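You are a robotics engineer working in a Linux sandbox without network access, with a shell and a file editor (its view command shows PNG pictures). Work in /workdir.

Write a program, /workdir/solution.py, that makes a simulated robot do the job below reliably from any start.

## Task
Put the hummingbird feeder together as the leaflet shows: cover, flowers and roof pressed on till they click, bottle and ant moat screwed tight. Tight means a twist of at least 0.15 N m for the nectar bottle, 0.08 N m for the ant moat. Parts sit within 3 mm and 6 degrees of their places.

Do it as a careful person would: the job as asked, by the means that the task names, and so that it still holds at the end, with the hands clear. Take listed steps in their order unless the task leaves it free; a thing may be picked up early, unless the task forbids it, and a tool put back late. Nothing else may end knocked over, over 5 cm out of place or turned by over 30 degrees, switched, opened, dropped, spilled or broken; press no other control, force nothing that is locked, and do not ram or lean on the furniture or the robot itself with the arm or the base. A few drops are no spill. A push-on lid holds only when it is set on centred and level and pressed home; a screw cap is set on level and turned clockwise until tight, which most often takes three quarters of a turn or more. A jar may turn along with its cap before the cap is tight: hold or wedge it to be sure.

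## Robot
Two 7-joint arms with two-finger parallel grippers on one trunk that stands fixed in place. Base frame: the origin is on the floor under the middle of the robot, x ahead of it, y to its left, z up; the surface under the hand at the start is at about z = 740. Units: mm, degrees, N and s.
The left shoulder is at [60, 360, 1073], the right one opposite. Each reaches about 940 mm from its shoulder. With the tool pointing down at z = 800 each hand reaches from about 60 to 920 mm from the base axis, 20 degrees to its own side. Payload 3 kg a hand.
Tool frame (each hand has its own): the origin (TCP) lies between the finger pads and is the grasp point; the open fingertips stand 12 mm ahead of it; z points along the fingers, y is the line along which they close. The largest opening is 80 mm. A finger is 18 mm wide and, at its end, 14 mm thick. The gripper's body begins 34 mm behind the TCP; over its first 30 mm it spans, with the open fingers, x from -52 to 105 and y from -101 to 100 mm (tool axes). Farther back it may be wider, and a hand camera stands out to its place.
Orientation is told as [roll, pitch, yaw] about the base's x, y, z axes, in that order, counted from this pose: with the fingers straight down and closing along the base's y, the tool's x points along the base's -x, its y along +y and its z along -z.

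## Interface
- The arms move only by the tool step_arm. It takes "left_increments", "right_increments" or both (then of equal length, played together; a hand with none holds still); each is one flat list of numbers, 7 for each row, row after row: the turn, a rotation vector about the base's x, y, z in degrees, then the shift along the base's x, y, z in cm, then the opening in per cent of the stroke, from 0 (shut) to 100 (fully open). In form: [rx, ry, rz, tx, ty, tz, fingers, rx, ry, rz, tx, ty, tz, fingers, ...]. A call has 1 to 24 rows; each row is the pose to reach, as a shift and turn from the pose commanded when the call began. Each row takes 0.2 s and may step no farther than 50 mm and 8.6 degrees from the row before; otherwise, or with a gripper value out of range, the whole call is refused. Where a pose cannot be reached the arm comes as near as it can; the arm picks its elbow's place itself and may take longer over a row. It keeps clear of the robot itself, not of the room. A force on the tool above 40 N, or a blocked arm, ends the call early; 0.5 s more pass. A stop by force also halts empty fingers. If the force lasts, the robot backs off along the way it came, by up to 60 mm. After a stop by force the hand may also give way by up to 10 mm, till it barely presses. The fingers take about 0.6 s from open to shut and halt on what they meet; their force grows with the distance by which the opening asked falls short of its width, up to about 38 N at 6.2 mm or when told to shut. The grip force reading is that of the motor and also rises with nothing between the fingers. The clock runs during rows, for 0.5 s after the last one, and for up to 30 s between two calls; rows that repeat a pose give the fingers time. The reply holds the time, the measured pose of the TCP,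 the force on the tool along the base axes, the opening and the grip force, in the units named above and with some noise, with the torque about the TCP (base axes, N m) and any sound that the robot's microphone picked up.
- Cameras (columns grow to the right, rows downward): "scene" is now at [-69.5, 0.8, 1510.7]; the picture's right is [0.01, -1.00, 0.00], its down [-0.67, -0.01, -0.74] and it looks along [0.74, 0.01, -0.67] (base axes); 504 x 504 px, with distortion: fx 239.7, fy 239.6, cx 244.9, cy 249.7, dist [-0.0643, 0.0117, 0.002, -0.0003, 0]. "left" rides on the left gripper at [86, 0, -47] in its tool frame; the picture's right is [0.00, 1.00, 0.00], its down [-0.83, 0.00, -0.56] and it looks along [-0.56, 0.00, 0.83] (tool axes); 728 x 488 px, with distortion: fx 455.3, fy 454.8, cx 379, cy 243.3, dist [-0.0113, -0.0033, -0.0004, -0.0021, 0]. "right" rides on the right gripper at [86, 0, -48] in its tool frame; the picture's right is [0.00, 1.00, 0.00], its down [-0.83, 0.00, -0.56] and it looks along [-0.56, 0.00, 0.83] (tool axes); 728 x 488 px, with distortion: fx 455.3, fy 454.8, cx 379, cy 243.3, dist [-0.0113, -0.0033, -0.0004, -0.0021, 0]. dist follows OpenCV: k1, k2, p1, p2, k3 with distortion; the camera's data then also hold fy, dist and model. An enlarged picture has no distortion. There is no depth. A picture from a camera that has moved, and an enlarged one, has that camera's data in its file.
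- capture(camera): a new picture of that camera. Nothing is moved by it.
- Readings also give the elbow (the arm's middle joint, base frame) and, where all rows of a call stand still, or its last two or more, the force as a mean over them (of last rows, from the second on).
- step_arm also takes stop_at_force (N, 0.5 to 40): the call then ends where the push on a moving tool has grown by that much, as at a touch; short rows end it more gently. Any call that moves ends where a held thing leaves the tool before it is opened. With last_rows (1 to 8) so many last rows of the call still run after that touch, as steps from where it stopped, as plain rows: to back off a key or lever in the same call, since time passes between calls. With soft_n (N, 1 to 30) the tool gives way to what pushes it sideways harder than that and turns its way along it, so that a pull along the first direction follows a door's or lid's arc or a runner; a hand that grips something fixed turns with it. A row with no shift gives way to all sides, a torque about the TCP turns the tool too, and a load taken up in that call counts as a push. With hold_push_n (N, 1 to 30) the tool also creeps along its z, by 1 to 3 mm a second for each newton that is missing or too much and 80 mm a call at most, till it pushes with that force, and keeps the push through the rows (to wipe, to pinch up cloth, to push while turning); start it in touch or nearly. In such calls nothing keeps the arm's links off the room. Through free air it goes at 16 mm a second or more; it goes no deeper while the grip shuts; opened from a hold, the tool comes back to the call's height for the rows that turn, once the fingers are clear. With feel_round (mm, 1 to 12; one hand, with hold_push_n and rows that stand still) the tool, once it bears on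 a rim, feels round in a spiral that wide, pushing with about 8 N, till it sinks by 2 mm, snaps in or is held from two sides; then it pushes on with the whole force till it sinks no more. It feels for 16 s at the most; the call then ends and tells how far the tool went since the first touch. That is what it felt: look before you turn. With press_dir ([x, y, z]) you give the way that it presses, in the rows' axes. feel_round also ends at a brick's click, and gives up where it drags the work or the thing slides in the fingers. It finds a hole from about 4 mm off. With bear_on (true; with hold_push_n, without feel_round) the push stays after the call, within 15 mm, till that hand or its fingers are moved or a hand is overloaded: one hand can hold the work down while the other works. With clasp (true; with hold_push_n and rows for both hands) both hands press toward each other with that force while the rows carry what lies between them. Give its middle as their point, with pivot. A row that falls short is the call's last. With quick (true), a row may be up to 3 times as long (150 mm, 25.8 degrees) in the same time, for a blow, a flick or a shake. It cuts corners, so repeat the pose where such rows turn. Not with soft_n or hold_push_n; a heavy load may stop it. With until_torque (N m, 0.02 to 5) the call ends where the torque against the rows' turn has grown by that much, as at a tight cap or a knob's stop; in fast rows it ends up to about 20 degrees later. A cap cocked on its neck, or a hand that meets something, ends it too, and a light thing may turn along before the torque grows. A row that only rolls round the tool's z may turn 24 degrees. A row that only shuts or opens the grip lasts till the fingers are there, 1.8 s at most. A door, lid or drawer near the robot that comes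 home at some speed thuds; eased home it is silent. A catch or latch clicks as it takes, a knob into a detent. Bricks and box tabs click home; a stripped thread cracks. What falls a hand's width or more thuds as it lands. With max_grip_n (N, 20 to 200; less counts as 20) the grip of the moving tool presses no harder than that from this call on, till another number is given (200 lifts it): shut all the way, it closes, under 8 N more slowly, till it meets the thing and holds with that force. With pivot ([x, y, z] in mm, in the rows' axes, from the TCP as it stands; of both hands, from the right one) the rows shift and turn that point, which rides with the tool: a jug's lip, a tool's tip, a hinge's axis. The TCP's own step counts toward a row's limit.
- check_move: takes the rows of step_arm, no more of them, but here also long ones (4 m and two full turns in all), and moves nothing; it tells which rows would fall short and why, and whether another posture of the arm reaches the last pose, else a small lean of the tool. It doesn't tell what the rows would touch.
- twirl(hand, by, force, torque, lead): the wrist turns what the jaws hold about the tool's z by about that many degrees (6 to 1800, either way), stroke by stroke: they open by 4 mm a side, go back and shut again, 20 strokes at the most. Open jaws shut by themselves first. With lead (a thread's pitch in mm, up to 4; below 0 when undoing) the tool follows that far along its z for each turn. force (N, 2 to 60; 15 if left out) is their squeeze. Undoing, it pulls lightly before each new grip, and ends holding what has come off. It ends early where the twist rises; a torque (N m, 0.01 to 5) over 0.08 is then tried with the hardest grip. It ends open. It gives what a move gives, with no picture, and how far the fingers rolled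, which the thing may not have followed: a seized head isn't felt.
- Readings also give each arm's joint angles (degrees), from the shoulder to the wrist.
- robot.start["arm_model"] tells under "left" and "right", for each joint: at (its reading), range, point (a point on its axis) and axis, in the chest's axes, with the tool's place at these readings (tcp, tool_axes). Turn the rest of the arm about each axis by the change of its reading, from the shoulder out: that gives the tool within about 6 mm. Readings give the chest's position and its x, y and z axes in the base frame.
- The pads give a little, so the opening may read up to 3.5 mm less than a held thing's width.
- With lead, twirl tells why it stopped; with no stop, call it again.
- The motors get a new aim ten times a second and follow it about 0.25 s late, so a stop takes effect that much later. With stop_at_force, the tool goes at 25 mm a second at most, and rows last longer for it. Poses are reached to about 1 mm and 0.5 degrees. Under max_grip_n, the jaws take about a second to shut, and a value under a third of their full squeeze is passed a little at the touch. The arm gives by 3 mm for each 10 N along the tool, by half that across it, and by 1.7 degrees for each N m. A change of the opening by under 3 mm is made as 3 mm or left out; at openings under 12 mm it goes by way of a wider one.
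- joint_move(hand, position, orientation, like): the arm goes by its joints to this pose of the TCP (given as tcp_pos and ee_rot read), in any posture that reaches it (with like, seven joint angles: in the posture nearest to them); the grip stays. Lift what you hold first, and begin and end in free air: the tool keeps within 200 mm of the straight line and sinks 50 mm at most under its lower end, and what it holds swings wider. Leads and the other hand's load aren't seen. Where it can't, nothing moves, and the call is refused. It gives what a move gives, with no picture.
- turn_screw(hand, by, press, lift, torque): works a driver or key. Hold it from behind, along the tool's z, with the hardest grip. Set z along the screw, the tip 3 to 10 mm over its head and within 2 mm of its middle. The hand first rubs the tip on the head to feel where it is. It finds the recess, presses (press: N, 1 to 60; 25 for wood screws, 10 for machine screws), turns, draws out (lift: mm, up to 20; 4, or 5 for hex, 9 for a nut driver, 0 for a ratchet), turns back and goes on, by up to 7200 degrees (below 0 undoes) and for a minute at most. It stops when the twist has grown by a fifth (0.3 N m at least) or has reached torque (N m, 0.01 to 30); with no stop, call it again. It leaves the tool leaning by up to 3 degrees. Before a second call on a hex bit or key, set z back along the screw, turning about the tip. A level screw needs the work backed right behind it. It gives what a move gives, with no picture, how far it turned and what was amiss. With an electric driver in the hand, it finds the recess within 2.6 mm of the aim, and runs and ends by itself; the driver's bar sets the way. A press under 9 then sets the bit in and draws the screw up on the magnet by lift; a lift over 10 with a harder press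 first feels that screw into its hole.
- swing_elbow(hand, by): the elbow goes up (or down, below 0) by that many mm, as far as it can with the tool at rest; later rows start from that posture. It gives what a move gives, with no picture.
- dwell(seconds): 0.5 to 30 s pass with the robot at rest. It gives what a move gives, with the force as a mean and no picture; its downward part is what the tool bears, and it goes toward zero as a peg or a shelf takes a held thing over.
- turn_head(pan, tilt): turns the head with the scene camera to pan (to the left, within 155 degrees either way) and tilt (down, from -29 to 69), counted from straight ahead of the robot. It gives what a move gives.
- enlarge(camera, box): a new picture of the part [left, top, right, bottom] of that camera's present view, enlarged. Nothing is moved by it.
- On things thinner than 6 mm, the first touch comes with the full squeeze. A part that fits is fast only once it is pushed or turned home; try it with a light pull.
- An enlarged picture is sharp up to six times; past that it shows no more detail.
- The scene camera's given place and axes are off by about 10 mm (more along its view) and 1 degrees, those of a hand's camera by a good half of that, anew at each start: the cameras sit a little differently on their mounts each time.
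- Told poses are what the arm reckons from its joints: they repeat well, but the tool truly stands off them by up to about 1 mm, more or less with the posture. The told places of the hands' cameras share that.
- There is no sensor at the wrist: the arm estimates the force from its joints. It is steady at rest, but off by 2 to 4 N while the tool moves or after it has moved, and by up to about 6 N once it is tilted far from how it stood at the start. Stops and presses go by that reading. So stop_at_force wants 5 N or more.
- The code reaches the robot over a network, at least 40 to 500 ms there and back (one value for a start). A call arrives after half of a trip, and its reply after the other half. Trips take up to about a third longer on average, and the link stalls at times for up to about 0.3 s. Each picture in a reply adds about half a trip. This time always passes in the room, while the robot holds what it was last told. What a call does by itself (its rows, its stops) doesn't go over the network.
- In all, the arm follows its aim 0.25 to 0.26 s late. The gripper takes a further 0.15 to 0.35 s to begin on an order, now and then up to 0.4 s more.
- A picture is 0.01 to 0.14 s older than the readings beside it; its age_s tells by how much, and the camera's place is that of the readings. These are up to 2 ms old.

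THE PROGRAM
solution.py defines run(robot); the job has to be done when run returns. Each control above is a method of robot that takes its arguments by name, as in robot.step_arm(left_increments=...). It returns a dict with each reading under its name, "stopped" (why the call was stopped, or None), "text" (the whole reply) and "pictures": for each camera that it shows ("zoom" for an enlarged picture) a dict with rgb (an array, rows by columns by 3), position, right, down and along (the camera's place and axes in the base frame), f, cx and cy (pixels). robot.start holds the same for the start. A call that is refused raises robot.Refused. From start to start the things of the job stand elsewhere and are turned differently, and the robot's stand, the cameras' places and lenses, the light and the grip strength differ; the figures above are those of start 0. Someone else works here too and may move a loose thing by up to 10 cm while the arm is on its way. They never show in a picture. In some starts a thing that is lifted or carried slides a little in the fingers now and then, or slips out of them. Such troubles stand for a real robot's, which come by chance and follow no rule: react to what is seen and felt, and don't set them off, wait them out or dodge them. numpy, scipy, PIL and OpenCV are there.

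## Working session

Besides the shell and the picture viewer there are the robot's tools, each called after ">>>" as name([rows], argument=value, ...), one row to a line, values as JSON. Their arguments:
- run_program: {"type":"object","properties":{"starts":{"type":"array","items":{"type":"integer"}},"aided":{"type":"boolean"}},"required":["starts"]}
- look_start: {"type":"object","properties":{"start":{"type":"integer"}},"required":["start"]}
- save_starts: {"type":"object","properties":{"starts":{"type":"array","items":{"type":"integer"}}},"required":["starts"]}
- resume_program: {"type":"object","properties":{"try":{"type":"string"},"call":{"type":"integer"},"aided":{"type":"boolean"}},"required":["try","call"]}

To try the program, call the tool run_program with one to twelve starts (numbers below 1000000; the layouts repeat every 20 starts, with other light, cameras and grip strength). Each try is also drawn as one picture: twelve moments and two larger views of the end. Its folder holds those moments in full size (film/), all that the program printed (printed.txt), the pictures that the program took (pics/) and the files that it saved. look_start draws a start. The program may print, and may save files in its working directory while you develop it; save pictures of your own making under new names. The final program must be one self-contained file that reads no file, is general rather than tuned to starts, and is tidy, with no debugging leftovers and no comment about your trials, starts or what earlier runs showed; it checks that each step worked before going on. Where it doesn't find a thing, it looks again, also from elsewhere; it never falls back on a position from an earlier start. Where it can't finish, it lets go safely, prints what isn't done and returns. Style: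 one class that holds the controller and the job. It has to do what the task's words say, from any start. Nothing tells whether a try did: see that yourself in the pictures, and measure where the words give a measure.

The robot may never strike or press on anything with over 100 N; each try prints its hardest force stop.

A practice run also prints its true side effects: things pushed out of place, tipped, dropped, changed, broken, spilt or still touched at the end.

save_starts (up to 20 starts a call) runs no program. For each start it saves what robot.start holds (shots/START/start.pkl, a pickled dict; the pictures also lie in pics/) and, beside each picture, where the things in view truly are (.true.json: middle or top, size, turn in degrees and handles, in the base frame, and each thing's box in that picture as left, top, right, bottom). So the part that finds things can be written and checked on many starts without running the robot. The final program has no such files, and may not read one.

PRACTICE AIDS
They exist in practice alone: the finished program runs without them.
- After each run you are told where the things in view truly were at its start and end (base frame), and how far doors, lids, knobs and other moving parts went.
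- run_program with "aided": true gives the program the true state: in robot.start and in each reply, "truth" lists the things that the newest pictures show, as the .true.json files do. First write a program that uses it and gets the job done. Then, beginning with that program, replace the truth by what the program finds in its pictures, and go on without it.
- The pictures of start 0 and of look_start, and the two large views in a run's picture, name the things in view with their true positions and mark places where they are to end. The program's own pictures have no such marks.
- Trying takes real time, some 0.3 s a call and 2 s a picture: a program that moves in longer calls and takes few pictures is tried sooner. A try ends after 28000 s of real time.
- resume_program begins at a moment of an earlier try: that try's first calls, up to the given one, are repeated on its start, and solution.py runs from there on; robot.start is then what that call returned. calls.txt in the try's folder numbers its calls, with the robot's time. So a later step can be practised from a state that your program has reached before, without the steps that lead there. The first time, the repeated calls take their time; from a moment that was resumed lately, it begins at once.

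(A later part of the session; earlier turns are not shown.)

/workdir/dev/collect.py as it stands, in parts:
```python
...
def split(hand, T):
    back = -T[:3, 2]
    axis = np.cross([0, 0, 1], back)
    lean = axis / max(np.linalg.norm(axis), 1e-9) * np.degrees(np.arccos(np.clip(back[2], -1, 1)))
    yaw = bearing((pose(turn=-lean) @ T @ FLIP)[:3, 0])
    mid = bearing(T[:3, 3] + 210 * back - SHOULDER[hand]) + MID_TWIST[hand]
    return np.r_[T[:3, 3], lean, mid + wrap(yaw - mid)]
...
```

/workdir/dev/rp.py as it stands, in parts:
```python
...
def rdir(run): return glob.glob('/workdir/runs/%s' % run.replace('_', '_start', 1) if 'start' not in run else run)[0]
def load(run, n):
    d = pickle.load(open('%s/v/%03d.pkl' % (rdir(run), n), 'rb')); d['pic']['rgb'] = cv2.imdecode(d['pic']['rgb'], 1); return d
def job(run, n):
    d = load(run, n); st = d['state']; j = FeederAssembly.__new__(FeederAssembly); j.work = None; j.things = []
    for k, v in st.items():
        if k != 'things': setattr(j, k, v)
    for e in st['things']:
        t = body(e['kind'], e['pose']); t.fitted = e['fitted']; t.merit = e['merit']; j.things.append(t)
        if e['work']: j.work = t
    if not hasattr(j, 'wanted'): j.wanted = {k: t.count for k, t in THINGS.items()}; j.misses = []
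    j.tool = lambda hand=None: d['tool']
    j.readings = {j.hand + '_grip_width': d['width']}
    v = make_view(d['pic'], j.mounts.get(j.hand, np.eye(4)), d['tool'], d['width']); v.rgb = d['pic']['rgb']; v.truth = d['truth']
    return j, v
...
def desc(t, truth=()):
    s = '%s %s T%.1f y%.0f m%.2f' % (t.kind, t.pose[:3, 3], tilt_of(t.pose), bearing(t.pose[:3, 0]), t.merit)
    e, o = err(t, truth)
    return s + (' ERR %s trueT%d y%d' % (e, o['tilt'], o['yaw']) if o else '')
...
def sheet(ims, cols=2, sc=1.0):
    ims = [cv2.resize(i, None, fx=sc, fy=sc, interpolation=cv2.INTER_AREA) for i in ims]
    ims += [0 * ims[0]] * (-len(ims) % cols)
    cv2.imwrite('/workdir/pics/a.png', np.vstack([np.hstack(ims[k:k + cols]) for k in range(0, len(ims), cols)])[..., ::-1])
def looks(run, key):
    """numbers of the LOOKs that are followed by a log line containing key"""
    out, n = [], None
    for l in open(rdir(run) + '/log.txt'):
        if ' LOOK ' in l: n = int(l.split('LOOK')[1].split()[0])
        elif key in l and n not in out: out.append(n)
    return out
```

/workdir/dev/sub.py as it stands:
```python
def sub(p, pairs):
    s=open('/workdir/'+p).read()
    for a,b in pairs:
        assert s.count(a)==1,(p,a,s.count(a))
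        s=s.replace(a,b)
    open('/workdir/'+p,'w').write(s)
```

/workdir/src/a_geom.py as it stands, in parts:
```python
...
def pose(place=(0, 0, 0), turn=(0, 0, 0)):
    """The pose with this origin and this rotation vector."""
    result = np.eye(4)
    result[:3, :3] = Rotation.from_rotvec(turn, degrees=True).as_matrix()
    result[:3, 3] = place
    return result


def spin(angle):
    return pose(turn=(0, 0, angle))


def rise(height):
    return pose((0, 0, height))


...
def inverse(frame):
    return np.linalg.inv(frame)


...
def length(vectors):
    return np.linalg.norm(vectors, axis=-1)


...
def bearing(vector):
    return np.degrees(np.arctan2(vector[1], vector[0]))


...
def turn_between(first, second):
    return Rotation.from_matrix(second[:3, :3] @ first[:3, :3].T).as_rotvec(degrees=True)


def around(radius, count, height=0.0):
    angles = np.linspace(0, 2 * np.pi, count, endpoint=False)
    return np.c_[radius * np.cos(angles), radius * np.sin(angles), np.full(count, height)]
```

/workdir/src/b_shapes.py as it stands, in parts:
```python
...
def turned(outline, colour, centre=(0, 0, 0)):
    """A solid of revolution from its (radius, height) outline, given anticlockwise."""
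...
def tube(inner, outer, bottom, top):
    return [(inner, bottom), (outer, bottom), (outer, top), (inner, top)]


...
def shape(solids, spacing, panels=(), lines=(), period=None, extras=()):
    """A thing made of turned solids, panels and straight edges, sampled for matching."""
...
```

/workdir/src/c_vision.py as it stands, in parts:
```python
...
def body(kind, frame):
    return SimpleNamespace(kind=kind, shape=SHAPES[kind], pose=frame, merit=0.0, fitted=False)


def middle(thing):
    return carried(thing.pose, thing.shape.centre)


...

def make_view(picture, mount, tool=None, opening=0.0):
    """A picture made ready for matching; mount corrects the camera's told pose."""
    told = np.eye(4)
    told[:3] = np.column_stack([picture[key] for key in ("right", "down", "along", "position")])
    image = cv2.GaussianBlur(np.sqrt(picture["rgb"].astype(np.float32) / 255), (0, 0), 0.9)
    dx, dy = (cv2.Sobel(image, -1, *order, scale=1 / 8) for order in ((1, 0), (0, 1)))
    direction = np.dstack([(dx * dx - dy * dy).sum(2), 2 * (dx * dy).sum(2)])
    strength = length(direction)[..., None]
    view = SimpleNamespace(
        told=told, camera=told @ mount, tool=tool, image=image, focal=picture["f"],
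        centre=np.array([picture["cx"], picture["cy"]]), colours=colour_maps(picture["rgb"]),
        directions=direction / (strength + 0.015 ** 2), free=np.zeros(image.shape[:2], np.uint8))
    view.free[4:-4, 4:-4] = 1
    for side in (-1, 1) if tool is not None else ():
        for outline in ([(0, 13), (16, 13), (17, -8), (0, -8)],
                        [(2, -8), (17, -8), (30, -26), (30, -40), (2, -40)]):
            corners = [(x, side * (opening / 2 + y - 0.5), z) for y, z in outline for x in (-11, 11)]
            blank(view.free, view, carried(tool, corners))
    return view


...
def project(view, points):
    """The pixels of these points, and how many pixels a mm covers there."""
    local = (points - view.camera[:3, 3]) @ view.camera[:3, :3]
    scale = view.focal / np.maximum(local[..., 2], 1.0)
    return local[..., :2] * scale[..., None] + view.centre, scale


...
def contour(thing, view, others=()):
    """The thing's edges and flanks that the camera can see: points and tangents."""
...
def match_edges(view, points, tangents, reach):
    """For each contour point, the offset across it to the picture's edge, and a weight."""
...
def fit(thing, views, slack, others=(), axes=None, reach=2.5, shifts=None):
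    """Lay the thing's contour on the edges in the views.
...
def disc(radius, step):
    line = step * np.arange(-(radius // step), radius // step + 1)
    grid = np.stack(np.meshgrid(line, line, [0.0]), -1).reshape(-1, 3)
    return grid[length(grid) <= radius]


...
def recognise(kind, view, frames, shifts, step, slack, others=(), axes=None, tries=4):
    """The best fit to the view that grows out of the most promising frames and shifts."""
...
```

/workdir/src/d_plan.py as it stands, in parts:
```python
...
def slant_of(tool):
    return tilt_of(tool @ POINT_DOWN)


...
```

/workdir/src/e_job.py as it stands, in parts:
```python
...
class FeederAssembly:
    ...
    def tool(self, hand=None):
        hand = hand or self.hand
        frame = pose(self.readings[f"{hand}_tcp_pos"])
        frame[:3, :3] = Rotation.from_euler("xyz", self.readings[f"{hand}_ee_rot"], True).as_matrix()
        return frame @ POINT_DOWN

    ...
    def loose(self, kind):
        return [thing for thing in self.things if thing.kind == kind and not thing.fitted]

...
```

View /workdir/pics/a.png

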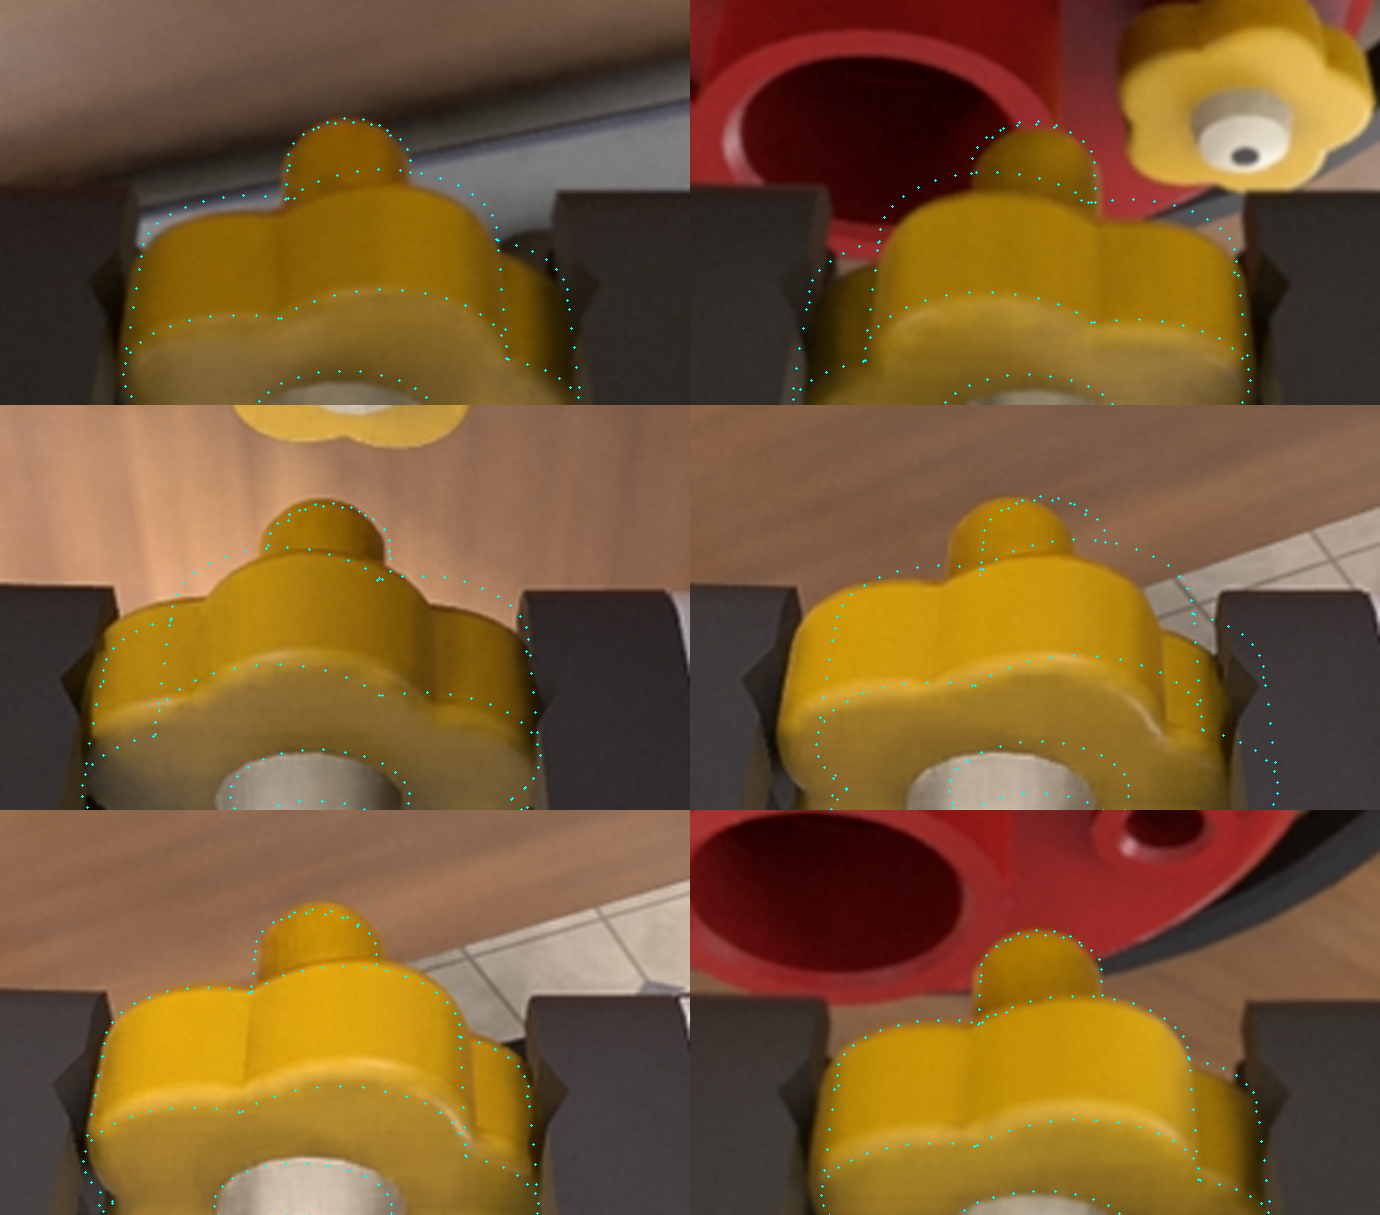

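```bash
cd /workdir; cat > /tmp/z.py <<'E'
exec(open('dev/rp.py').read())
np.set_printoptions(precision=2)
for run in ['023_11','023_0']:
  ref={}
  for n in range(1,70):
    try: d=load(run,n)
    except: break
    p=d['pic']; told=np.eye(4); told[:3]=np.column_stack([p[k] for k in ("right","down","along","position")])
    c=inverse(d['tool'])@told; h=d['state']['hand']
    ref.setdefault(h,c)
    dd=(c-ref[h])[:3,3]; dt=turn_between(ref[h],c)
    if length(dd)>0.35 or length(dt)>0.25: print(run,n,h,dd,dt,p.get('age_s'))
print(p.keys())
E
python3 /tmp/z.py; grep -n "" runs/023_start11/calls.txt | sed -n 214,226p | cut -c1-200; cat runs/023_start11/printed.txt | tail -12; ls runs/023_start11/pics | head -5;  cat runs/023_start11/pics/$(ls runs/023_start11/pics | grep json | sed -n 20p)
```

```text
023_11 3 left [0.41 0.97 0.45] [ 0.11  0.07 -0.  ] 0.034
023_11 4 left [ 0.09  0.81 -0.45] [0.05 0.19 0.06] 0.053
023_11 5 left [-0.04 -0.22 -0.84] [ 0.07  0.05 -0.1 ] 0.045
023_11 7 left [0.41 0.26 0.06] [ 0.12  0.   -0.03] 0.048
023_11 8 left [ 0.18 -0.3  -0.15] [ 0.11 -0.06 -0.01] 0.049
023_11 10 left [-0.09  1.1  -0.4 ] [0.02 0.17 0.01] 0.023
023_11 11 right [0.71 0.11 0.  ] [0.05 0.05 0.03] 0.049
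023_11 12 right [-1.16 -0.09 -0.59] [ 0.09 -0.01 -0.04] 0.028
023_11 13 right [-1.02 -1.78 -0.79] [0.21 0.02 0.05] 0.047
023_11 14 right [ 0.49 -1.98  0.05] [0.12 0.08 0.  ] 0.045
023_11 15 right [ 0.36 -2.33 -1.51] [ 0.18  0.15 -0.01] 0.037
023_11 16 right [-1.53 -0.64 -0.45] [ 0.14 -0.01 -0.06] 0.025
023_11 17 left [-0.42  0.33 -0.26] [-0.15  0.03 -0.03] 0.048
023_11 18 left [-0.12  0.51 -0.4 ] [ 0.02  0.07 -0.06] 0.027
023_11 19 left [-0.44  0.11 -0.31] [-0.03  0.03  0.02] 0.029
023_11 20 left [-0.59  0.73 -0.1 ] [0.   0.16 0.  ] 0.036
023_11 21 left [-0.5   0.69 -0.2 ] [0.02 0.17 0.  ] 0.048
023_11 22 left [-0.13  0.4  -0.1 ] [ 0.01  0.07 -0.02] 0.048
023_11 23 left [-0.15  0.65 -0.3 ] [0.01 0.17 0.  ] 0.038
023_11 24 left [ 0.03  0.48 -0.15] [-0.03  0.13  0.  ] 0.03
023_11 25 left [-0.17  0.34 -0.15] [-0.03  0.08  0.06] 0.035
023_11 26 left [-0.48  0.43 -0.2 ] [ 0.02  0.09 -0.04] 0.023
023_11 27 left [-0.46  0.45 -0.35] [0.05 0.13 0.01] 0.038
023_11 28 left [-0.26  0.39 -0.25] [ 0.04  0.17 -0.05] 0.025
023_11 29 left [-0.08  0.41  0.3 ] [-0.02  0.09 -0.05] 0.034
023_11 30 left [-0.19  0.27 -0.35] [-0.01  0.13 -0.03] 0.033
023_11 32 left [-0.19  0.74 -0.2 ] [ 0.05  0.2  -0.04] 0.023
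023_11 33 left [ 0.32  0.53 -0.03] [ 0.03  0.19 -0.02] 0.032
023_11 34 left [-0.01  0.81 -0.35] [ 0.08  0.13 -0.01] 0.046
023_11 35 left [ 0.24  0.82 -0.28] [0.1  0.17 0.02] 0.021
023_11 36 left [-0.05  0.76 -0.21] [0.15 0.19 0.02] 0.043
023_11 37 left [ 0.17  0.28 -0.25] [ 0.09  0.2  -0.06] 0.021
023_11 38 left [-0.04  0.47  0.05] [ 0.14  0.23 -0.02] 0.035
023_11 39 left [-0.09  0.74 -0.15] [0.06 0.2  0.04] 0.023
023_11 40 left [ 0.36  0.83 -0.3 ] [ 0.06  0.17 -0.02] 0.033
023_11 41 left [-0.37  0.41 -0.46] [ 0.02  0.07 -0.02] 0.032
023_11 42 left [-0.26  0.42 -0.35] [ 0.02  0.18 -0.03] 0.023
023_11 43 left [-0.3   0.65 -0.05] [0.05 0.13 0.01] 0.043
023_11 44 left [-0.4   0.24 -0.1 ] [ 0.07  0.14 -0.03] 0.031
023_11 45 left [ 0.5   0.57 -0.15] [ 0.08  0.18 -0.02] 0.044
023_11 46 left [ 0.3  -0.1   0.35] [ 0.02 -0.09 -0.01] 0.042
023_11 47 left [-0.23  0.6  -0.3 ] [ 0.01  0.12 -0.06] 0.025
023_11 48 right [-1.13 -0.76 -0.6 ] [ 0.21 -0.04  0.01] 0.05
023_11 49 right [-1.29  0.05 -0.69] [ 0.07  0.   -0.1 ] 0.026
023_11 50 right [-1.21  0.09 -0.44] [ 0.13 -0.01 -0.  ] 0.043
023_11 51 right [-1.37 -0.7  -0.24] [ 0.2  -0.04 -0.05] 0.046
023_11 52 right [-1.45 -0.86 -0.74] [ 0.17  0.02 -0.06] 0.046
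023_11 53 right [-1.09 -1.51 -0.3 ] [ 0.13 -0.16 -0.02] 0.053
023_11 54 right [-0.58 -0.22 -0.79] [ 0.14 -0.09 -0.06] 0.051
023_11 55 right [ 0.03  0.31 -0.4 ] [ 0.09 -0.04 -0.06] 0.054
023_11 56 right [-1.09 -2.44 -0.25] [ 0.25  0.15 -0.  ] 0.028
023_11 57 right [-0.67 -2.61 -0.68] [ 0.17  0.11 -0.01] 0.043
023_11 58 right [-0.9  -1.9  -0.05] [0.14 0.07 0.04] 0.027
023_11 59 right [-1.   -2.23 -0.54] [ 0.22  0.1  -0.06] 0.05
023_11 60 right [-1.09 -2.38 -0.59] [ 0.16  0.11 -0.08] 0.027
023_11 61 right [-1.37 -2.07 -0.45] [ 0.2   0.07 -0.09] 0.036
023_11 62 right [-1.11 -2.05 -0.6 ] [ 0.2   0.08 -0.03] 0.051
023_11 63 right [-1.05 -2.3  -0.48] [0.09 0.05 0.02] 0.048
023_11 64 right [-0.76 -2.52 -0.52] [ 0.12  0.03 -0.  ] 0.046
023_11 65 right [-1.42 -0.52  0.24] [ 0.16 -0.09 -0.11] 0.052
023_11 66 right [-1.57 -0.55  0.28] [ 0.14 -0.04 -0.08] 0.038
023_11 67 right [-1.26 -0.69 -0.17] [ 0.14 -0.02 -0.08] 0.036
023_11 68 right [-1.51 -0.37 -0.16] [ 0.14 -0.02 -0.04] 0.049
023_11 69 right [-1.25 -0.62 -0.22] [ 0.16 -0.02 -0.1 ] 0.048
023_0 3 left [-0.93 -1.54 -0.2 ] [-0.08  0.08 -0.07] 0.029
023_0 4 left [-0.25 -0.66  0.4 ] [ 0.   -0.06  0.06] 0.029
023_0 5 left [-0.2  -0.62  0.41] [ 0.04  0.02 -0.01] 0.027
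023_0 6 left [-0.86 -0.42  0.25] [-0.    0.05  0.04] 0.045
023_0 7 left [-0.65 -0.43  0.23] [0.01 0.11 0.02] 0.032
023_0 8 left [-0.97 -0.73  0.2 ] [ 0.04  0.02 -0.11] 0.039
023_0 9 left [-0.39 -0.73  0.05] [ 0.06  0.06 -0.02] 0.048
023_0 10 left [-0.1  -0.95  0.2 ] [-0.01 -0.04 -0.02] 0.016
023_0 11 right [-1.06  0.03  0.31] [-0.04 -0.07 -0.04] 0.024
023_0 12 right [ 1.43  1.25 -0.56] [ 0.05 -0.04 -0.11] 0.038
023_0 13 right [0.62 2.74 0.18] [-0.11  0.01 -0.06] 0.033
023_0 14 right [-0.85  2.86 -0.35] [-0.14  0.    0.  ] 0.045
023_0 15 right [-1.24  2.09  0.05] [-0.11 -0.06 -0.01] 0.039
023_0 16 right [ 1.35  1.37 -0.15] [ 0.04  0.08 -0.12] 0.02
023_0 17 left [-0.32 -0.62  0.1 ] [-0.02 -0.07 -0.03] 0.048
023_0 19 left [-0.48 -0.47 -0.2 ] [-0.02 -0.04 -0.02] 0.023
023_0 20 left [ 0.32 -0.88  0.  ] [ 0.04 -0.09 -0.12] 0.033
023_0 21 left [ 0.08 -0.85  0.15] [ 0.   -0.02  0.  ] 0.033
023_0 22 right [ 1.03  1.27 -0.5 ] [ 0.05  0.03 -0.06] 0.032
023_0 23 right [ 1.19  0.47 -0.45] [ 0.04  0.   -0.05] 0.029
023_0 24 right [ 1.13  1.82 -0.15] [-0.02  0.06  0.02] 0.043
023_0 25 right [1.68 1.7  0.15] [-0.04  0.01 -0.  ] 0.036
023_0 26 right [ 1.73  1.75 -0.1 ] [ 0.03  0.05 -0.02] 0.042
023_0 27 right [ 1.58  2.02 -0.4 ] [ 0.01  0.05 -0.08] 0.046
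023_0 28 right [ 1.27  0.69 -0.2 ] [-0.02  0.03 -0.1 ] 0.046
023_0 29 right [1.15 0.47 0.15] [ 0.04 -0.02 -0.05] 0.04
023_0 30 right [ 1.09  0.05 -0.15] [ 0.02 -0.05 -0.06] 0.044
023_0 31 right [1.65 0.79 0.19] [ 0.05 -0.01 -0.05] 0.042
023_0 32 right [ 1.13  1.44 -0.05] [ 0.08 -0.06 -0.09] 0.014
023_0 33 right [ 1.79  1.94 -0.15] [ 0.02 -0.04 -0.05] 0.03
023_0 34 right [ 1.47  1.69 -0.21] [ 0.03  0.04 -0.04] 0.014
023_0 35 right [1.66 1.76 0.14] [ 0.02  0.02 -0.06] 0.04
023_0 36 right [ 1.    0.94 -0.4 ] [ 0.02 -0.04 -0.03] 0.021
023_0 37 right [ 1.28  0.99 -0.5 ] [ 0.03  0.01 -0.06] 0.023
023_0 38 right [-0.07  2.94 -0.4 ] [-0.13 -0.04 -0.1 ] 0.02
023_0 39 right [0.49 3.25 0.15] [-0.04  0.03  0.02] 0.038
023_0 40 right [ 0.42  2.76 -0.15] [-0.04 -0.03 -0.09] 0.04
023_0 41 right [ 0.73  2.55 -0.66] [-0.07  0.02 -0.08] 0.023
023_0 42 right [ 1.44  1.98 -0.25] [ 0.   -0.02 -0.12] 0.015
023_0 43 right [1.71 0.93 0.  ] [-0.06 -0.01 -0.02] 0.038
023_0 44 right [ 1.53  1.38 -0.05] [ 0.05  0.09 -0.01] 0.033
023_0 45 right [ 1.66  1.59 -0.09] [-0.03  0.07 -0.04] 0.031
023_0 46 right [1.39 1.69 0.03] [-0.09  0.01 -0.02] 0.042
023_0 47 right [ 1.38  1.79 -0.35] [-0.01  0.07 -0.06] 0.041
023_0 48 right [1.24 2.33 0.05] [-0.03 -0.03 -0.09] 0.035
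023_0 49 right [ 1.58  2.45 -0.16] [-0.07  0.07 -0.1 ] 0.026
023_0 50 right [1.03 2.31 0.16] [-0.03  0.   -0.08] 0.044
023_0 51 right [1.04 2.63 0.1 ] [-0.06  0.04  0.02] 0.045
023_0 52 right [ 0.42 -0.18 -0.06] [-0.   -0.05 -0.14] 0.037
023_0 53 right [-0.55  3.19  0.1 ] [-0.06  0.01 -0.03] 0.02
023_0 54 right [ 1.3   2.45 -0.6 ] [-0.05 -0.   -0.08] 0.025
023_0 55 left [ 0.13 -1.18 -0.2 ] [-0.05 -0.02 -0.05] 0.044
023_0 56 left [-0.5  -1.7   0.11] [-0.04  0.05 -0.16] 0.019
023_0 57 right [ 0.03  2.92 -0.35] [-0.1   0.04 -0.05] 0.015
023_0 58 right [ 0.47 -0.02 -0.3 ] [ 0.02 -0.01 -0.06] 0.022
023_0 59 left [-0.4  -0.75  0.2 ] [ 0.08 -0.03  0.02] 0.043
023_0 60 left [-0.12 -1.    0.2 ] [-0.01  0.01 -0.05] 0.016
023_0 61 left [-0.36 -1.12 -0.15] [-0.11 -0.08 -0.01] 0.04
023_0 62 left [-0.46 -0.9  -0.25] [-0.   -0.01 -0.03] 0.019
023_0 63 left [-1.15 -0.28 -0.5 ] [0.05 0.13 0.03] 0.027
023_0 64 left [ 0.15 -1.1   0.25] [-0.04 -0.04 -0.06] 0.029
023_0 65 right [ 0.87  1.78 -0.4 ] [ 0.05 -0.   -0.06] 0.03
023_0 66 right [0.08 2.47 0.19] [-0.1   0.02 -0.  ] 0.036
023_0 67 left [-0.39 -1.54  0.2 ] [-0.12 -0.03 -0.1 ] 0.034
023_0 68 left [-0.48 -0.22  0.25] [ 0.04  0.   -0.04] 0.044
023_0 69 right [ 0.6   0.55 -0.2 ] [-0.01 -0.07 -0.09] 0.039
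dict_keys(['position', 'right', 'down', 'along', 'f', 'cx', 'cy', 'age_s', 'rgb'])
214:214 492.1 s step_arm
215:215 494.4 s step_arm
216:216 495.4 s step_arm
217:217 497.0 s step_arm
218:218 501.9 s step_arm
219:219 502.9 s step_arm
220:220 502.9 s enlarge
221:221 507.1 s step_arm
222:222 507.1 s enlarge
223:223 511.3 s step_arm
224:224 511.4 s enlarge
225:225 515.6 s step_arm
226:226 517.5 s step_arm
Trying again: the flower stops 9.1 mm over its place.
Trying again: the flower stops 9.6 mm over its place.
Trying again: the flower stops 10.2 mm over its place.
Trying again: the flower stops 9.5 mm over its place.
Trying again: the flower is not where it was seen.
Trying again: the fingers met something at the flower.
Trying again: the flower is not where it was seen.
Trying again: the flower is not where it was seen.
Trying again: the flower is not on its place.
Trying again: the flower is not where it was seen.
Trying again: the flower is not where it was seen.
Not done: flower 5, washer, bottle, roof, ant moat
000_left.json
000_left.png
000_right.json
000_right.png
000_scene.json
{"position": [585.2, 462.4, 1107.7], "right": [0.7353, 0.6778, 0.0025], "down": [0.561, -0.6107, 0.5589], "along": [0.3803, -0.4095, -0.8293], "f": 445.0, "cx": 374.4, "cy": 241.6, "age_s": 0.048}
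```

```bash
cd /workdir; cat > /tmp/z.py <<'E'
exec(open('dev/rp.py').read())
np.set_printoptions(precision=2)
for run in ['023_11','023_0','023_4','023_10']:
  D={'left':[],'right':[]}
  for n in range(1,90):
    try: d=pickle.load(open('%s/v/%03d.pkl' % (rdir(run), n), 'rb'))
    except: break
    p=d['pic']; told=np.eye(4); told[:3]=np.column_stack([p[k] for k in ("right","down","along","position")])
    D[d['state']['hand']].append((d['tool'],told))
  for h,L in D.items():
    A=np.vstack([np.c_[t[:3,:3],np.eye(3)] for t,c in L]); b=np.concatenate([c[:3,3]-t[:3,3] for t,c in L])
    A=np.vstack([A,np.c_[np.zeros((3,3)),np.eye(3)*.05]]); b=np.r_[b,0,0,0]
    x=np.linalg.lstsq(A,b,rcond=None)[0]; r=(A@x-b)[:-3].reshape(-1,3)
    rot=np.array([turn_between(t@inverse(L[0][0])@L[0][1],c) for t,c in L])
    print(run,h,len(L),'C',x[:3],'base off',x[3:],'res',r.std(0),abs(r).max(0),'rot',rot.mean(0),rot.std(0))
    if run=='023_0' and h=='right':
        for (t,c),rr in zip(L,r): print(t[:3,3],'%.0f'%bearing(t[:3,0]),x[3:]-rr)
E
python3 /tmp/z.py
```

```text
023_11 left 44 C [ 85.74   0.   -47.  ] base off [ 0.27 -0.33  0.59] res [0.19 0.18 0.21] [0.57 0.38 0.64] rot [ 0.11 -0.02  0.02] [0.08 0.07 0.04]
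023_11 right 45 C [ 85.75   0.07 -47.44] base off [-0.19  1.29  0.22] res [0.17 0.21 0.25] [0.59 0.47 0.85] rot [ 0.04 -0.13  0.03] [0.09 0.07 0.04]
023_0 left 35 C [ 85.78  -0.04 -47.75] base off [-0.2   0.49 -0.16] res [0.19 0.26 0.21] [0.47 0.56 0.56] rot [-0.06 -0.01  0.04] [0.04 0.04 0.05]
023_0 right 54 C [ 85.8    0.06 -47.34] base off [-0.3  -1.46  0.32] res [0.24 0.27 0.28] [0.63 0.65 0.94] rot [-0.04 -0.01  0.05] [0.05 0.06 0.04]
[ 359.6 -140.3 1149.7] 180 [-0.   -1.54  0.16]
[480.3 130.2 902.9] 144 [-0.02 -1.84 -0.14]
[431.5 132.9 962.4] -131 [-0.72 -1.28  0.71]
[480.8 181.9 898.1] -41 [-0.32 -1.31  0.14]
[480.1 129.5 902.1] 45 [ 0.33 -1.54  0.51]
[536.2 182.  924.1] 44 [-0.45 -1.21  0.41]
[ 587.4 -211.4 1075.5] -113 [-0.37 -1.32  0.31]
[768.  -62.6 883.8] -133 [-0.5  -0.94  0.66]
[767.7 -65.7 809.4] -132 [-0.01 -1.6   0.61]
[479.2 133.  848.8] -84 [-0.15 -1.16  0.31]
[477.4 140.5 909.8] -84 [ 0.01 -1.69  0.01]
[ 517.1 -127.9  867.5] -98 [-0.43 -1.69  0.26]
[ 518.2 -129.9  792.1] -98 [-0.68 -1.51  0.56]
[516.7 135.  849.6] -145 [-0.54 -1.43  0.36]
[524.  140.4 905.6] -144 [-0.29 -1.55  0.01]
[525.  140.8 905.1] -144 [ 0.01 -1.85  0.31]
[470.1 -42.  867.3] -119 [-0.13 -1.81 -0.04]
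[471.4 -45.2 792.7] -119 [-0.47 -1.03  0.21]
[485.8 170.6 849.6] -90 [-0.41 -1.79  0.31]
[486.3 180.  905.8] -92 [-0.19 -1.47  0.36]
[486.1 182.4 906. ] -92 [-0.26 -1.66  0.01]
[ 623.8 -237.3  871.5] -130 [-0.17 -1.16  0.56]
[ 623.4 -237.2  798.8] -130 [-0.4  -1.34  0.66]
[443.7 154.5 849.5] -31 [-0.78 -1.16  0.56]
[435.7 159.7 905. ] -30 [-0.42 -1.73  0.01]
[436.  159.7 905.3] -30 [-0.25 -1.26  0.31]
[646.1 -22.1 871. ] -42 [-0.15 -1.24  0.81]
[645.7 -14.  800.4] -78 [-0.14 -1.5   0.41]
[448.  108.7 849.4] -108 [ 0.04 -1.82  0.16]
[450.4 116.6 905.1] -109 [-0.35 -1.51  0.21]
[450.2 116.7 905. ] -109 [-0.6  -1.56  0.26]
[ 638.  -111.4  867. ] -85 [-0.05 -1.41  0.1 ]
[657.8 -89.3 797. ] -76 [ 0.09 -1.41  0.51]
[492.8  97.8 849.8] -66 [-0.22 -1.46  0.11]
[489.6 105.9 905. ] -66 [-0.18 -1.82  0.31]
[487.5 105.7 905. ] -66 [-0.29 -1.25  0.01]
[510.6  52.2 980.2] -66 [-0.57 -1.4   0.06]
[429.9 103.2 980.1] -178 [-0.36 -1.73  0.21]
[545.9 108.4 980.3] 3 [-0.46 -1.67  0.06]
[ 519.6 -260.3 1129.3] -90 [-0.91 -1.31  0.76]
[ 559.7    0.4 1119.7] -10 [-0.2  -1.36  0.51]
[ 360.1 -139.7 1150.3] 180 [-0.47 -1.56  0.46]
[ 520.3 -260.2 1130.4] -90 [-0.24 -0.87  0.56]
[ 559.8    0.  1120.3] -10 [-0.08 -0.93 -0.04]
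[ 360.2 -140.1 1150. ] -180 [-0.6  -0.99  0.36]
[379.5 337.4 991.4] -152 [-0.36 -1.35  0.46]
[376.  337.  991.6] -161 [-0.28 -1.59  0.11]
[419.7 318.4 992.3] 19 [-0.41 -1.86 -0.34]
[ 519.8 -259.5 1129.8] -90 [-0.46 -2.1   0.56]
[ 560.1    0.1 1120.6] -10 [-0.16 -1.61  0.16]
[ 360.6 -140.8 1149.6] 180 [-0.22 -1.16  0.51]
[ 519.9 -259.3 1130.1] -90 [-0.19 -1.47  1.26]
[ 560.5   -0.1 1120.2] -10 [-0.58 -1.15  0.26]
[ 359.6 -139.4 1150.6] 180 [-0.22 -1.64  0.31]
023_4 left 38 C [ 85.86   0.03 -47.87] base off [ 0.2   0.02 -0.38] res [0.22 0.29 0.32] [0.55 0.75 0.59] rot [-0.04 -0.03  0.04] [0.11 0.08 0.08]
023_4 right 51 C [ 85.71   0.04 -47.29] base off [-0.81  0.26  0.27] res [0.25 0.25 0.25] [0.59 0.61 0.52] rot [ 0.03 -0.08 -0.  ] [0.09 0.08 0.07]
023_10 left 55 C [ 85.74   0.02 -47.6 ] base off [-0.02 -0.46 -0.04] res [0.21 0.26 0.27] [0.52 0.66 0.96] rot [-0.08 -0.03  0.04] [0.05 0.04 0.06]
023_10 right 34 C [ 85.82   0.01 -47.23] base off [0.73 1.34 0.44] res [0.28 0.27 0.24] [0.85 0.66 0.62] rot [-0.1  -0.02 -0.02] [0.06 0.06 0.06]
```

```bash
cd /workdir
cp -r src /tmp/src_ctx4; cat > /tmp/e.py <<'E'
exec(open('dev/sub.py').read())
sub('src/c_vision.py',[
('''def make_view(picture, mount, tool=None, opening=0.0):
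    """A picture made ready for matching; mount corrects the camera's told pose."""
    told = np.eye(4)
    told[:3] = np.column_stack([picture[key] for key in ("right", "down", "along", "position")])
''','''def told_pose(picture):
    camera = np.eye(4)
    camera[:3] = np.column_stack([picture[key] for key in ("right", "down", "along", "position")])
    return camera


def make_view(picture, tool, mount, opening):
    """A picture made ready for matching; mount is the camera's pose in the tool frame."""
'''),
('told=told, camera=told @ mount, tool=tool, image=image,','camera=tool @ mount, image=image,'),
('for side in (-1, 1) if tool is not None else ():','for side in (-1, 1):'),
])
E
python3 /tmp/e.py
cat > dev/recal.py <<'E'
exec(open('/workdir/dev/rp.py').read())
np.set_printoptions(precision=2)
out={}
for run in sys.argv[1:]:
    L=open(rdir(run)+'/log.txt').read().split('\n'); ns=[]
    for l in L:
        if ' LOOK ' in l: ns.append(int(l.split('LOOK')[1].split()[0]))
        if ' mount ' in l:
            ds=[load(run,n) for n in ns[-5:]]; h=ds[0]['state']['hand']
            C=inverse(ds[0]['tool'])@told_pose(ds[0]['pic'])
            for mode in ('told','tool'):
                b=[e for e in ds[-1]['state']['things'] if e['kind']=='basin'][0]; basin=body('basin',b['pose'])
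                views=[make_view(d['pic'],d['tool'],C if mode=='tool' else inverse(d['tool'])@told_pose(d['pic']),d['width']) for d in ds]
                shifts=[]
                for v in views:
                    f=recognise('basin',v,[rise(z)@basin.pose for z in range(-12,13,3)],disc(32,2),2,[5,5,4,1,1,3]); shifts.append((f.pose-basin.pose)[:3,3])
                m=fit(basin,views,[10,10,1,.01,.01,3],reach=2,shifts=shifts)
                res=[]
                for v in views:
                    t=body('basin',basin.pose); fit(t,[v],[3,3,3,.01,.01,.01],reach=1); res.append((t.pose-basin.pose)[:3,3])
                print(run,h,mode,'mount',(C@m)[:3,3],'res',np.std(res,0),desc(basin,ds[-1]['truth']))
            out[run,h]=C@m
pickle.dump(out,open('/workdir/dev/mounts.pkl','wb'))
E
python3 dev/recal.py 023_0 023_4 023_10 023_11
```

```text
023_0 left told mount [ 91.     3.07 -53.71] res [0.15 0.1  0.3 ] basin [688.97 186.77 739.77] T0.0 y0 m0.00 ERR [-0.03 -0.23 -0.23] trueT0 y-169
023_0 left tool mount [ 91.28   3.4  -53.76] res [0.11 0.12 0.33] basin [689.14 186.55 740.21] T0.0 y0 m0.00 ERR [ 0.14 -0.45  0.21] trueT0 y-169
023_0 right told mount [ 83.22   3.7  -51.67] res [0.16 0.11 0.1 ] basin [478.25 131.27 740.12] T0.0 y-0 m0.00 ERR [-0.75 -1.73  0.12] trueT0 y62
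023_0 right tool mount [ 84.3    5.48 -51.83] res [0.3  0.2  0.26] basin [478.34 132.86 739.87] T0.0 y-0 m0.00 ERR [-0.66 -0.14 -0.13] trueT0 y62
023_4 left told mount [ 83.75   2.84 -34.02] res [0.08 0.18 0.22] basin [765.06 192.   740.99] T0.0 y-0 m0.00 ERR [ 0.05 -0.    0.99] trueT0 y100
023_4 left tool mount [ 84.     2.88 -32.2 ] res [0.18 0.25 0.47] basin [764.63 192.05 739.76] T0.0 y-0 m0.00 ERR [-0.37  0.04 -0.24] trueT0 y100
023_4 right told mount [ 90.28   3.8  -49.73] res [0.18 0.08 0.27] basin [459.18  91.85 740.5 ] T0.0 y0 m0.00 ERR [-0.82 -0.15  0.5 ] trueT0 y-40
023_4 right tool mount [ 90.46   3.31 -47.32] res [0.3  0.04 0.41] basin [459.83  91.55 738.7 ] T0.0 y0 m0.00 ERR [-0.17 -0.45 -1.3 ] trueT0 y-40
023_10 left told mount [ 89.47  -1.41 -47.88] res [0.12 0.09 0.14] basin [604.87 174.55 740.36] T0.0 y0 m0.00 ERR [-0.13 -1.45  0.36] trueT0 y-7
023_10 left tool mount [ 89.52  -1.38 -48.42] res [0.23 0.24 0.17] basin [604.89 175.48 740.86] T0.0 y0 m0.00 ERR [-0.11 -0.52  0.86] trueT0 y-7
023_10 right told mount [ 83.56   2.56 -39.89] res [0.11 0.08 0.2 ] basin [429.61 122.25 741.05] T0.0 y0 m0.00 ERR [0.61 1.25 1.05] trueT0 y-141
023_10 right tool mount [ 83.71   0.75 -39.46] res [0.18 0.12 0.08] basin [428.7  121.27 740.5 ] T0.0 y0 m0.00 ERR [-0.3   0.27  0.5 ] trueT0 y-141
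023_11 left told mount [ 86.77   1.76 -41.79] res [0.08 0.17 0.47] basin [816.84 239.34 740.06] T0.0 y0 m0.00 ERR [ 0.84 -0.66  0.06] trueT0 y95
023_11 left tool mount [ 86.7    1.1  -42.31] res [0.17 0.11 0.18] basin [816.39 239.45 740.06] T0.0 y-0 m0.00 ERR [ 0.39 -0.55  0.06] trueT0 y95
023_11 right told mount [ 85.83   3.75 -43.25] res [0.24 0.06 0.37] basin [450.69  62.38 740.58] T0.0 y0 m0.00 ERR [0.68 1.38 0.58] trueT0 y-50
023_11 right tool mount [ 85.07   2.99 -42.91] res [0.24 0.17 0.41] basin [450.73  60.78 740.1 ] T0.0 y0 m0.00 ERR [ 0.73 -0.23  0.1 ] trueT0 y-50
```

```bash
cd /workdir; python3 - <<'E'
exec(open('dev/sub.py').read())
sub('dev/rp.py',[("    v = make_view(d['pic'], j.mounts.get(j.hand, np.eye(4)), d['tool'], d['width']);",
"""    if run[:3] <= '023':
        M = pickle.load(open('/workdir/dev/mounts.pkl', 'rb')); j.mounts = {h: M[run, h] for h in SHOULDER}
    v = make_view(d['pic'], d['tool'], j.mounts[j.hand], d['width']);""")])
E
cat > /tmp/z.py <<'E'
exec(open('dev/rp.py').read())
np.set_printoptions(precision=2)
data=[]
for run in ['023_0','023_4','023_10','023_11']:
    for n in looks(run,'held flower')[:6]+looks(run,'observe True flower')[:14]:
        j,v=job(run,n)
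        if j.grip is not None and j.work.kind=='flower':
            if slant_of(v.tool)>5: continue
            data.append((run,n,'held',j.work,v))
        elif v.tool[2,3]<815:
            fl=min(j.loose('flower'),key=lambda t:length(middle(t)-v.tool[:3,3]))
            if length(middle(fl)-v.tool[:3,3])<60: data.append((run,n,'loose',fl,v))
print(len(data),[d[2][0] for d in data])
def mk(pb=12,pt=19.7,pr=7.35,pc=7.5,sr=4.5,sc=1.2,cz=9,e0=5.6,e1=4.9,ez=22.4,e2=1.9):
    stem=[(0,0),(sr-sc,0),(sr,sc),(sr,cz),(7.8,cz),(10.4,pb),(0,pb)]
    return shape([turned(stem,'yellow'),turned([(0,pt),(e0,pt),(e1,ez),(e2,24),(0,24)],'white')]+[turned(tube(0,pr,pb,pt),'yellow',p) for p in around(pc,5)],1.3,period=72)
for d in data:
    run,n,k,t,v=d
    if k=='held':
        fr=[t.pose@spin(a) for a in range(-36,36,6)]
        f=recognise('flower',v,fr,disc(2.5,1.25),1.25,[1,1,1,1,1,4]); t.pose=f.pose
def score(sh,verbose=False):
    out={'held':[],'loose':[]}
    for run,n,k,t,v in data:
        b=body('flower',t.pose); b.shape=sh
        fit(b,[v],[1.5,1.5,1.5,1,1,4],reach=1.5)
        pts,tg=contour(b,v); m=match_edges(v,pts,tg,1.0); e=m.offsets/m.scale
        out[k].append((m.weights*np.exp(-(e/.3)**2)).sum()/m.free.sum())
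    return np.array([np.mean(out['held']),np.mean(out['loose'])])
P=dict(pb=12,pt=19.7,pr=7.35,pc=7.5,sr=4.5,e0=5.6,e1=4.9,ez=22.4)
best=score(mk(**P)); print(best)
for step in (.6,.25):
  for k in P:
    for s in (step,-step):
        while True:
            Q={**P,k:P[k]+s}; sc=score(mk(**Q))
            if sc.sum()>best.sum()+.002: P,best=Q,sc; print(k,round(P[k],2),sc*10,flush=True)
            else: break
print(P)
E
timeout 570 python3 /tmp/z.py
```

```text
Traceback (most recent call last):
  File "/tmp/z.py", line 8, in <module>
    if slant_of(v.tool)>5: continue
                ^^^^^^
AttributeError: 'types.SimpleNamespace' object has no attribute 'tool'
```

```bash
cd /workdir; sed -i "s/v.rgb = d\['pic'\]\['rgb'\];/v.rgb = d['pic']['rgb']; v.tool = d['tool'];/" dev/rp.py; timeout 570 python3 /tmp/z.py
```

```text
37 ['h', 'h', 'h', 'h', 'h', 'l', 'l', 'l', 'l', 'l', 'h', 'h', 'h', 'h', 'l', 'l', 'l', 'l', 'l', 'h', 'h', 'h', 'l', 'l', 'l', 'l', 'l', 'h', 'h', 'h', 'h', 'h', 'h', 'l', 'l', 'l', 'l']
[0.61 0.49]
pb 12.6 [6.1  5.27]
pt 19.1 [6.18 5.79]
pc 6.9 [6.37 6.13]
pb 12.35 [6.42 6.12]
pt 19.35 [6.84 5.82]
sr 4.25 [7.   5.93]
ez 22.65 [6.92 6.07]
{'pb': 12.35, 'pt': 19.349999999999998, 'pr': 7.35, 'pc': 6.9, 'sr': 4.25, 'e0': 5.6, 'e1': 4.9, 'ez': 22.65}
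```

```bash
cd /workdir; python3 - <<'E'
s=open('/tmp/z.py').read()
s=s[:s.index('P=dict')]+'''
def mk(pb,pt,pr,po,sr,sc,e0,e1,ez,e2,top):
    stem=[(0,0),(sr-sc,0),(sr,sc),(sr,9),(7.8,9),(10.4,pb),(0,pb)]
    return shape([turned(stem,'yellow'),turned([(0,pt),(e0,pt),(e1,ez),(e2,top),(0,top)],'white')]+[turned(tube(0,pr,pb,pt),'yellow',p) for p in around(po-pr,5)],1.3,period=72)
P=dict(pb=12.4,pt=19.35,pr=7.35,po=14.25,sr=4.25,sc=1.2,e0=5.6,e1=4.9,ez=22.65,e2=1.9,top=24)
best=score(mk(**P)); print(best)
for step in (.4,.2,.15):
  for k in P:
    if k=='top': continue
    for s in (step,-step):
        while True:
            Q={**P,k:P[k]+s*(2 if k=='pr' else 1)}; sc=score(mk(**Q))
            if sc.sum()>best.sum()+.003: P,best=Q,sc; print(k,round(P[k],2),sc*10,flush=True)
            else: break
print(P)
sh=mk(**P); ims=[]
for run,n,k,t,v in data[::3][:12]:
    b=body('flower',t.pose); b.shape=sh; fit(b,[v],[1.5,1.5,1.5,1,1,4],reach=1.5)
    print(run,n,k,desc(b,v.truth),(inverse(v.tool)@b.pose)[:3,3])
    c=project(v,middle(b))[0]; x0=int(np.clip(c[0]-80,0,728-160)); y0=int(np.clip(c[1]-70,0,485-140))
    im=cv2.resize(v.rgb[y0:y0+140,x0:x0+160],None,fx=2.5,fy=2.5,interpolation=cv2.INTER_CUBIC)
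    for x,y in project(v,contour(b,v)[0])[0]: cv2.circle(im,(int((x-x0+.5)*2.5),int((y-y0+.5)*2.5)),1,(0,0,255),-1)
    ims.append(im)
sheet(ims,4)
'''
open('/tmp/z2.py','w').write(s)
E
timeout 570 python3 /tmp/z2.py
```

```text
37 ['h', 'h', 'h', 'h', 'h', 'l', 'l', 'l', 'l', 'l', 'h', 'h', 'h', 'h', 'l', 'l', 'l', 'l', 'l', 'h', 'h', 'h', 'l', 'l', 'l', 'l', 'l', 'h', 'h', 'h', 'h', 'h', 'h', 'l', 'l', 'l', 'l']
[0.67 0.61]
e2 1.5 [6.88 6.29]
pb 12.2 [7.13 6.21]
ez 22.45 [7.23 6.16]
{'pb': 12.200000000000001, 'pt': 19.35, 'pr': 7.35, 'po': 14.25, 'sr': 4.25, 'sc': 1.2, 'e0': 5.6, 'e1': 4.9, 'ez': 22.45, 'e2': 1.5, 'top': 24}
023_0 28 held flower [515.49 134.21 832.46] T0.9 y-91 m0.00 ERR [-2.36 -1.65  1.46] trueT0 y-126 [ 1.5   0.15 17.13]
023_0 43 held flower [447.29 106.92 832.22] T1.1 y-19 m0.00 ERR [-1.6  -2.87  1.21] trueT0 y-127 [ 1.85  0.17 17.19]
023_0 32 loose flower [469.85 -45.18 741.82] T0.5 y6 m0.00 ERR [-1.23 -2.25  1.82] trueT0 y-101 [ 0.65  1.37 50.88]
023_0 47 loose flower [658.75 -90.78 746.15] T0.5 y15 m0.00 ERR [-0.15 -2.79  2.15] trueT0 y50 [ 1.76 -0.66 50.84]
023_4 38 held flower [430.61 110.41 831.36] T1.1 y133 m0.00 ERR [ 2.45 -1.43  0.35] trueT0 y96 [ 3.56 -0.55 19.02]
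023_4 32 loose flower [635.75 -19.28 748.39] T0.2 y19 m0.00 ERR [-0.21 -3.27  1.39] trueT0 y-89 [ 2.69 -1.35 52.82]
023_4 47 loose flower [ 649.6  -144.    744.72] T46.5 y125 m0.00 ERR [-0.68  2.46 -2.02] trueT49 y5 [-10.05  -0.24  58.58]
023_10 43 held flower [397.35 123.55 833.56] T1.4 y84 m0.00 ERR [ 4.09 -0.6   3.55] trueT1 y120 [ 6.61 -0.26 16.96]
023_10 42 loose flower [ 576.28 -244.75  749.86] T0.3 y-34 m0.00 ERR [-1.66 -2.77  2.86] trueT0 y2 [ 4.35 -0.11 51.83]
023_11 31 held flower [491.95  64.45 828.74] T0.2 y62 m0.00 ERR [ 1.97 -0.51 -2.26] trueT0 y30 [-1.65 -0.04 20.66]
023_11 34 held flower [496.46  67.63 834.19] T1.2 y-49 m0.00 ERR [2.69 1.56 0.19] trueT3 y-84 [ 3.4   0.26 17.37]
023_11 30 loose flower [637.07 -74.29 749.07] T0.7 y9 m0.00 ERR [0.01 2.84 2.07] trueT0 y-27 [ 2.95  0.01 50.92]
```

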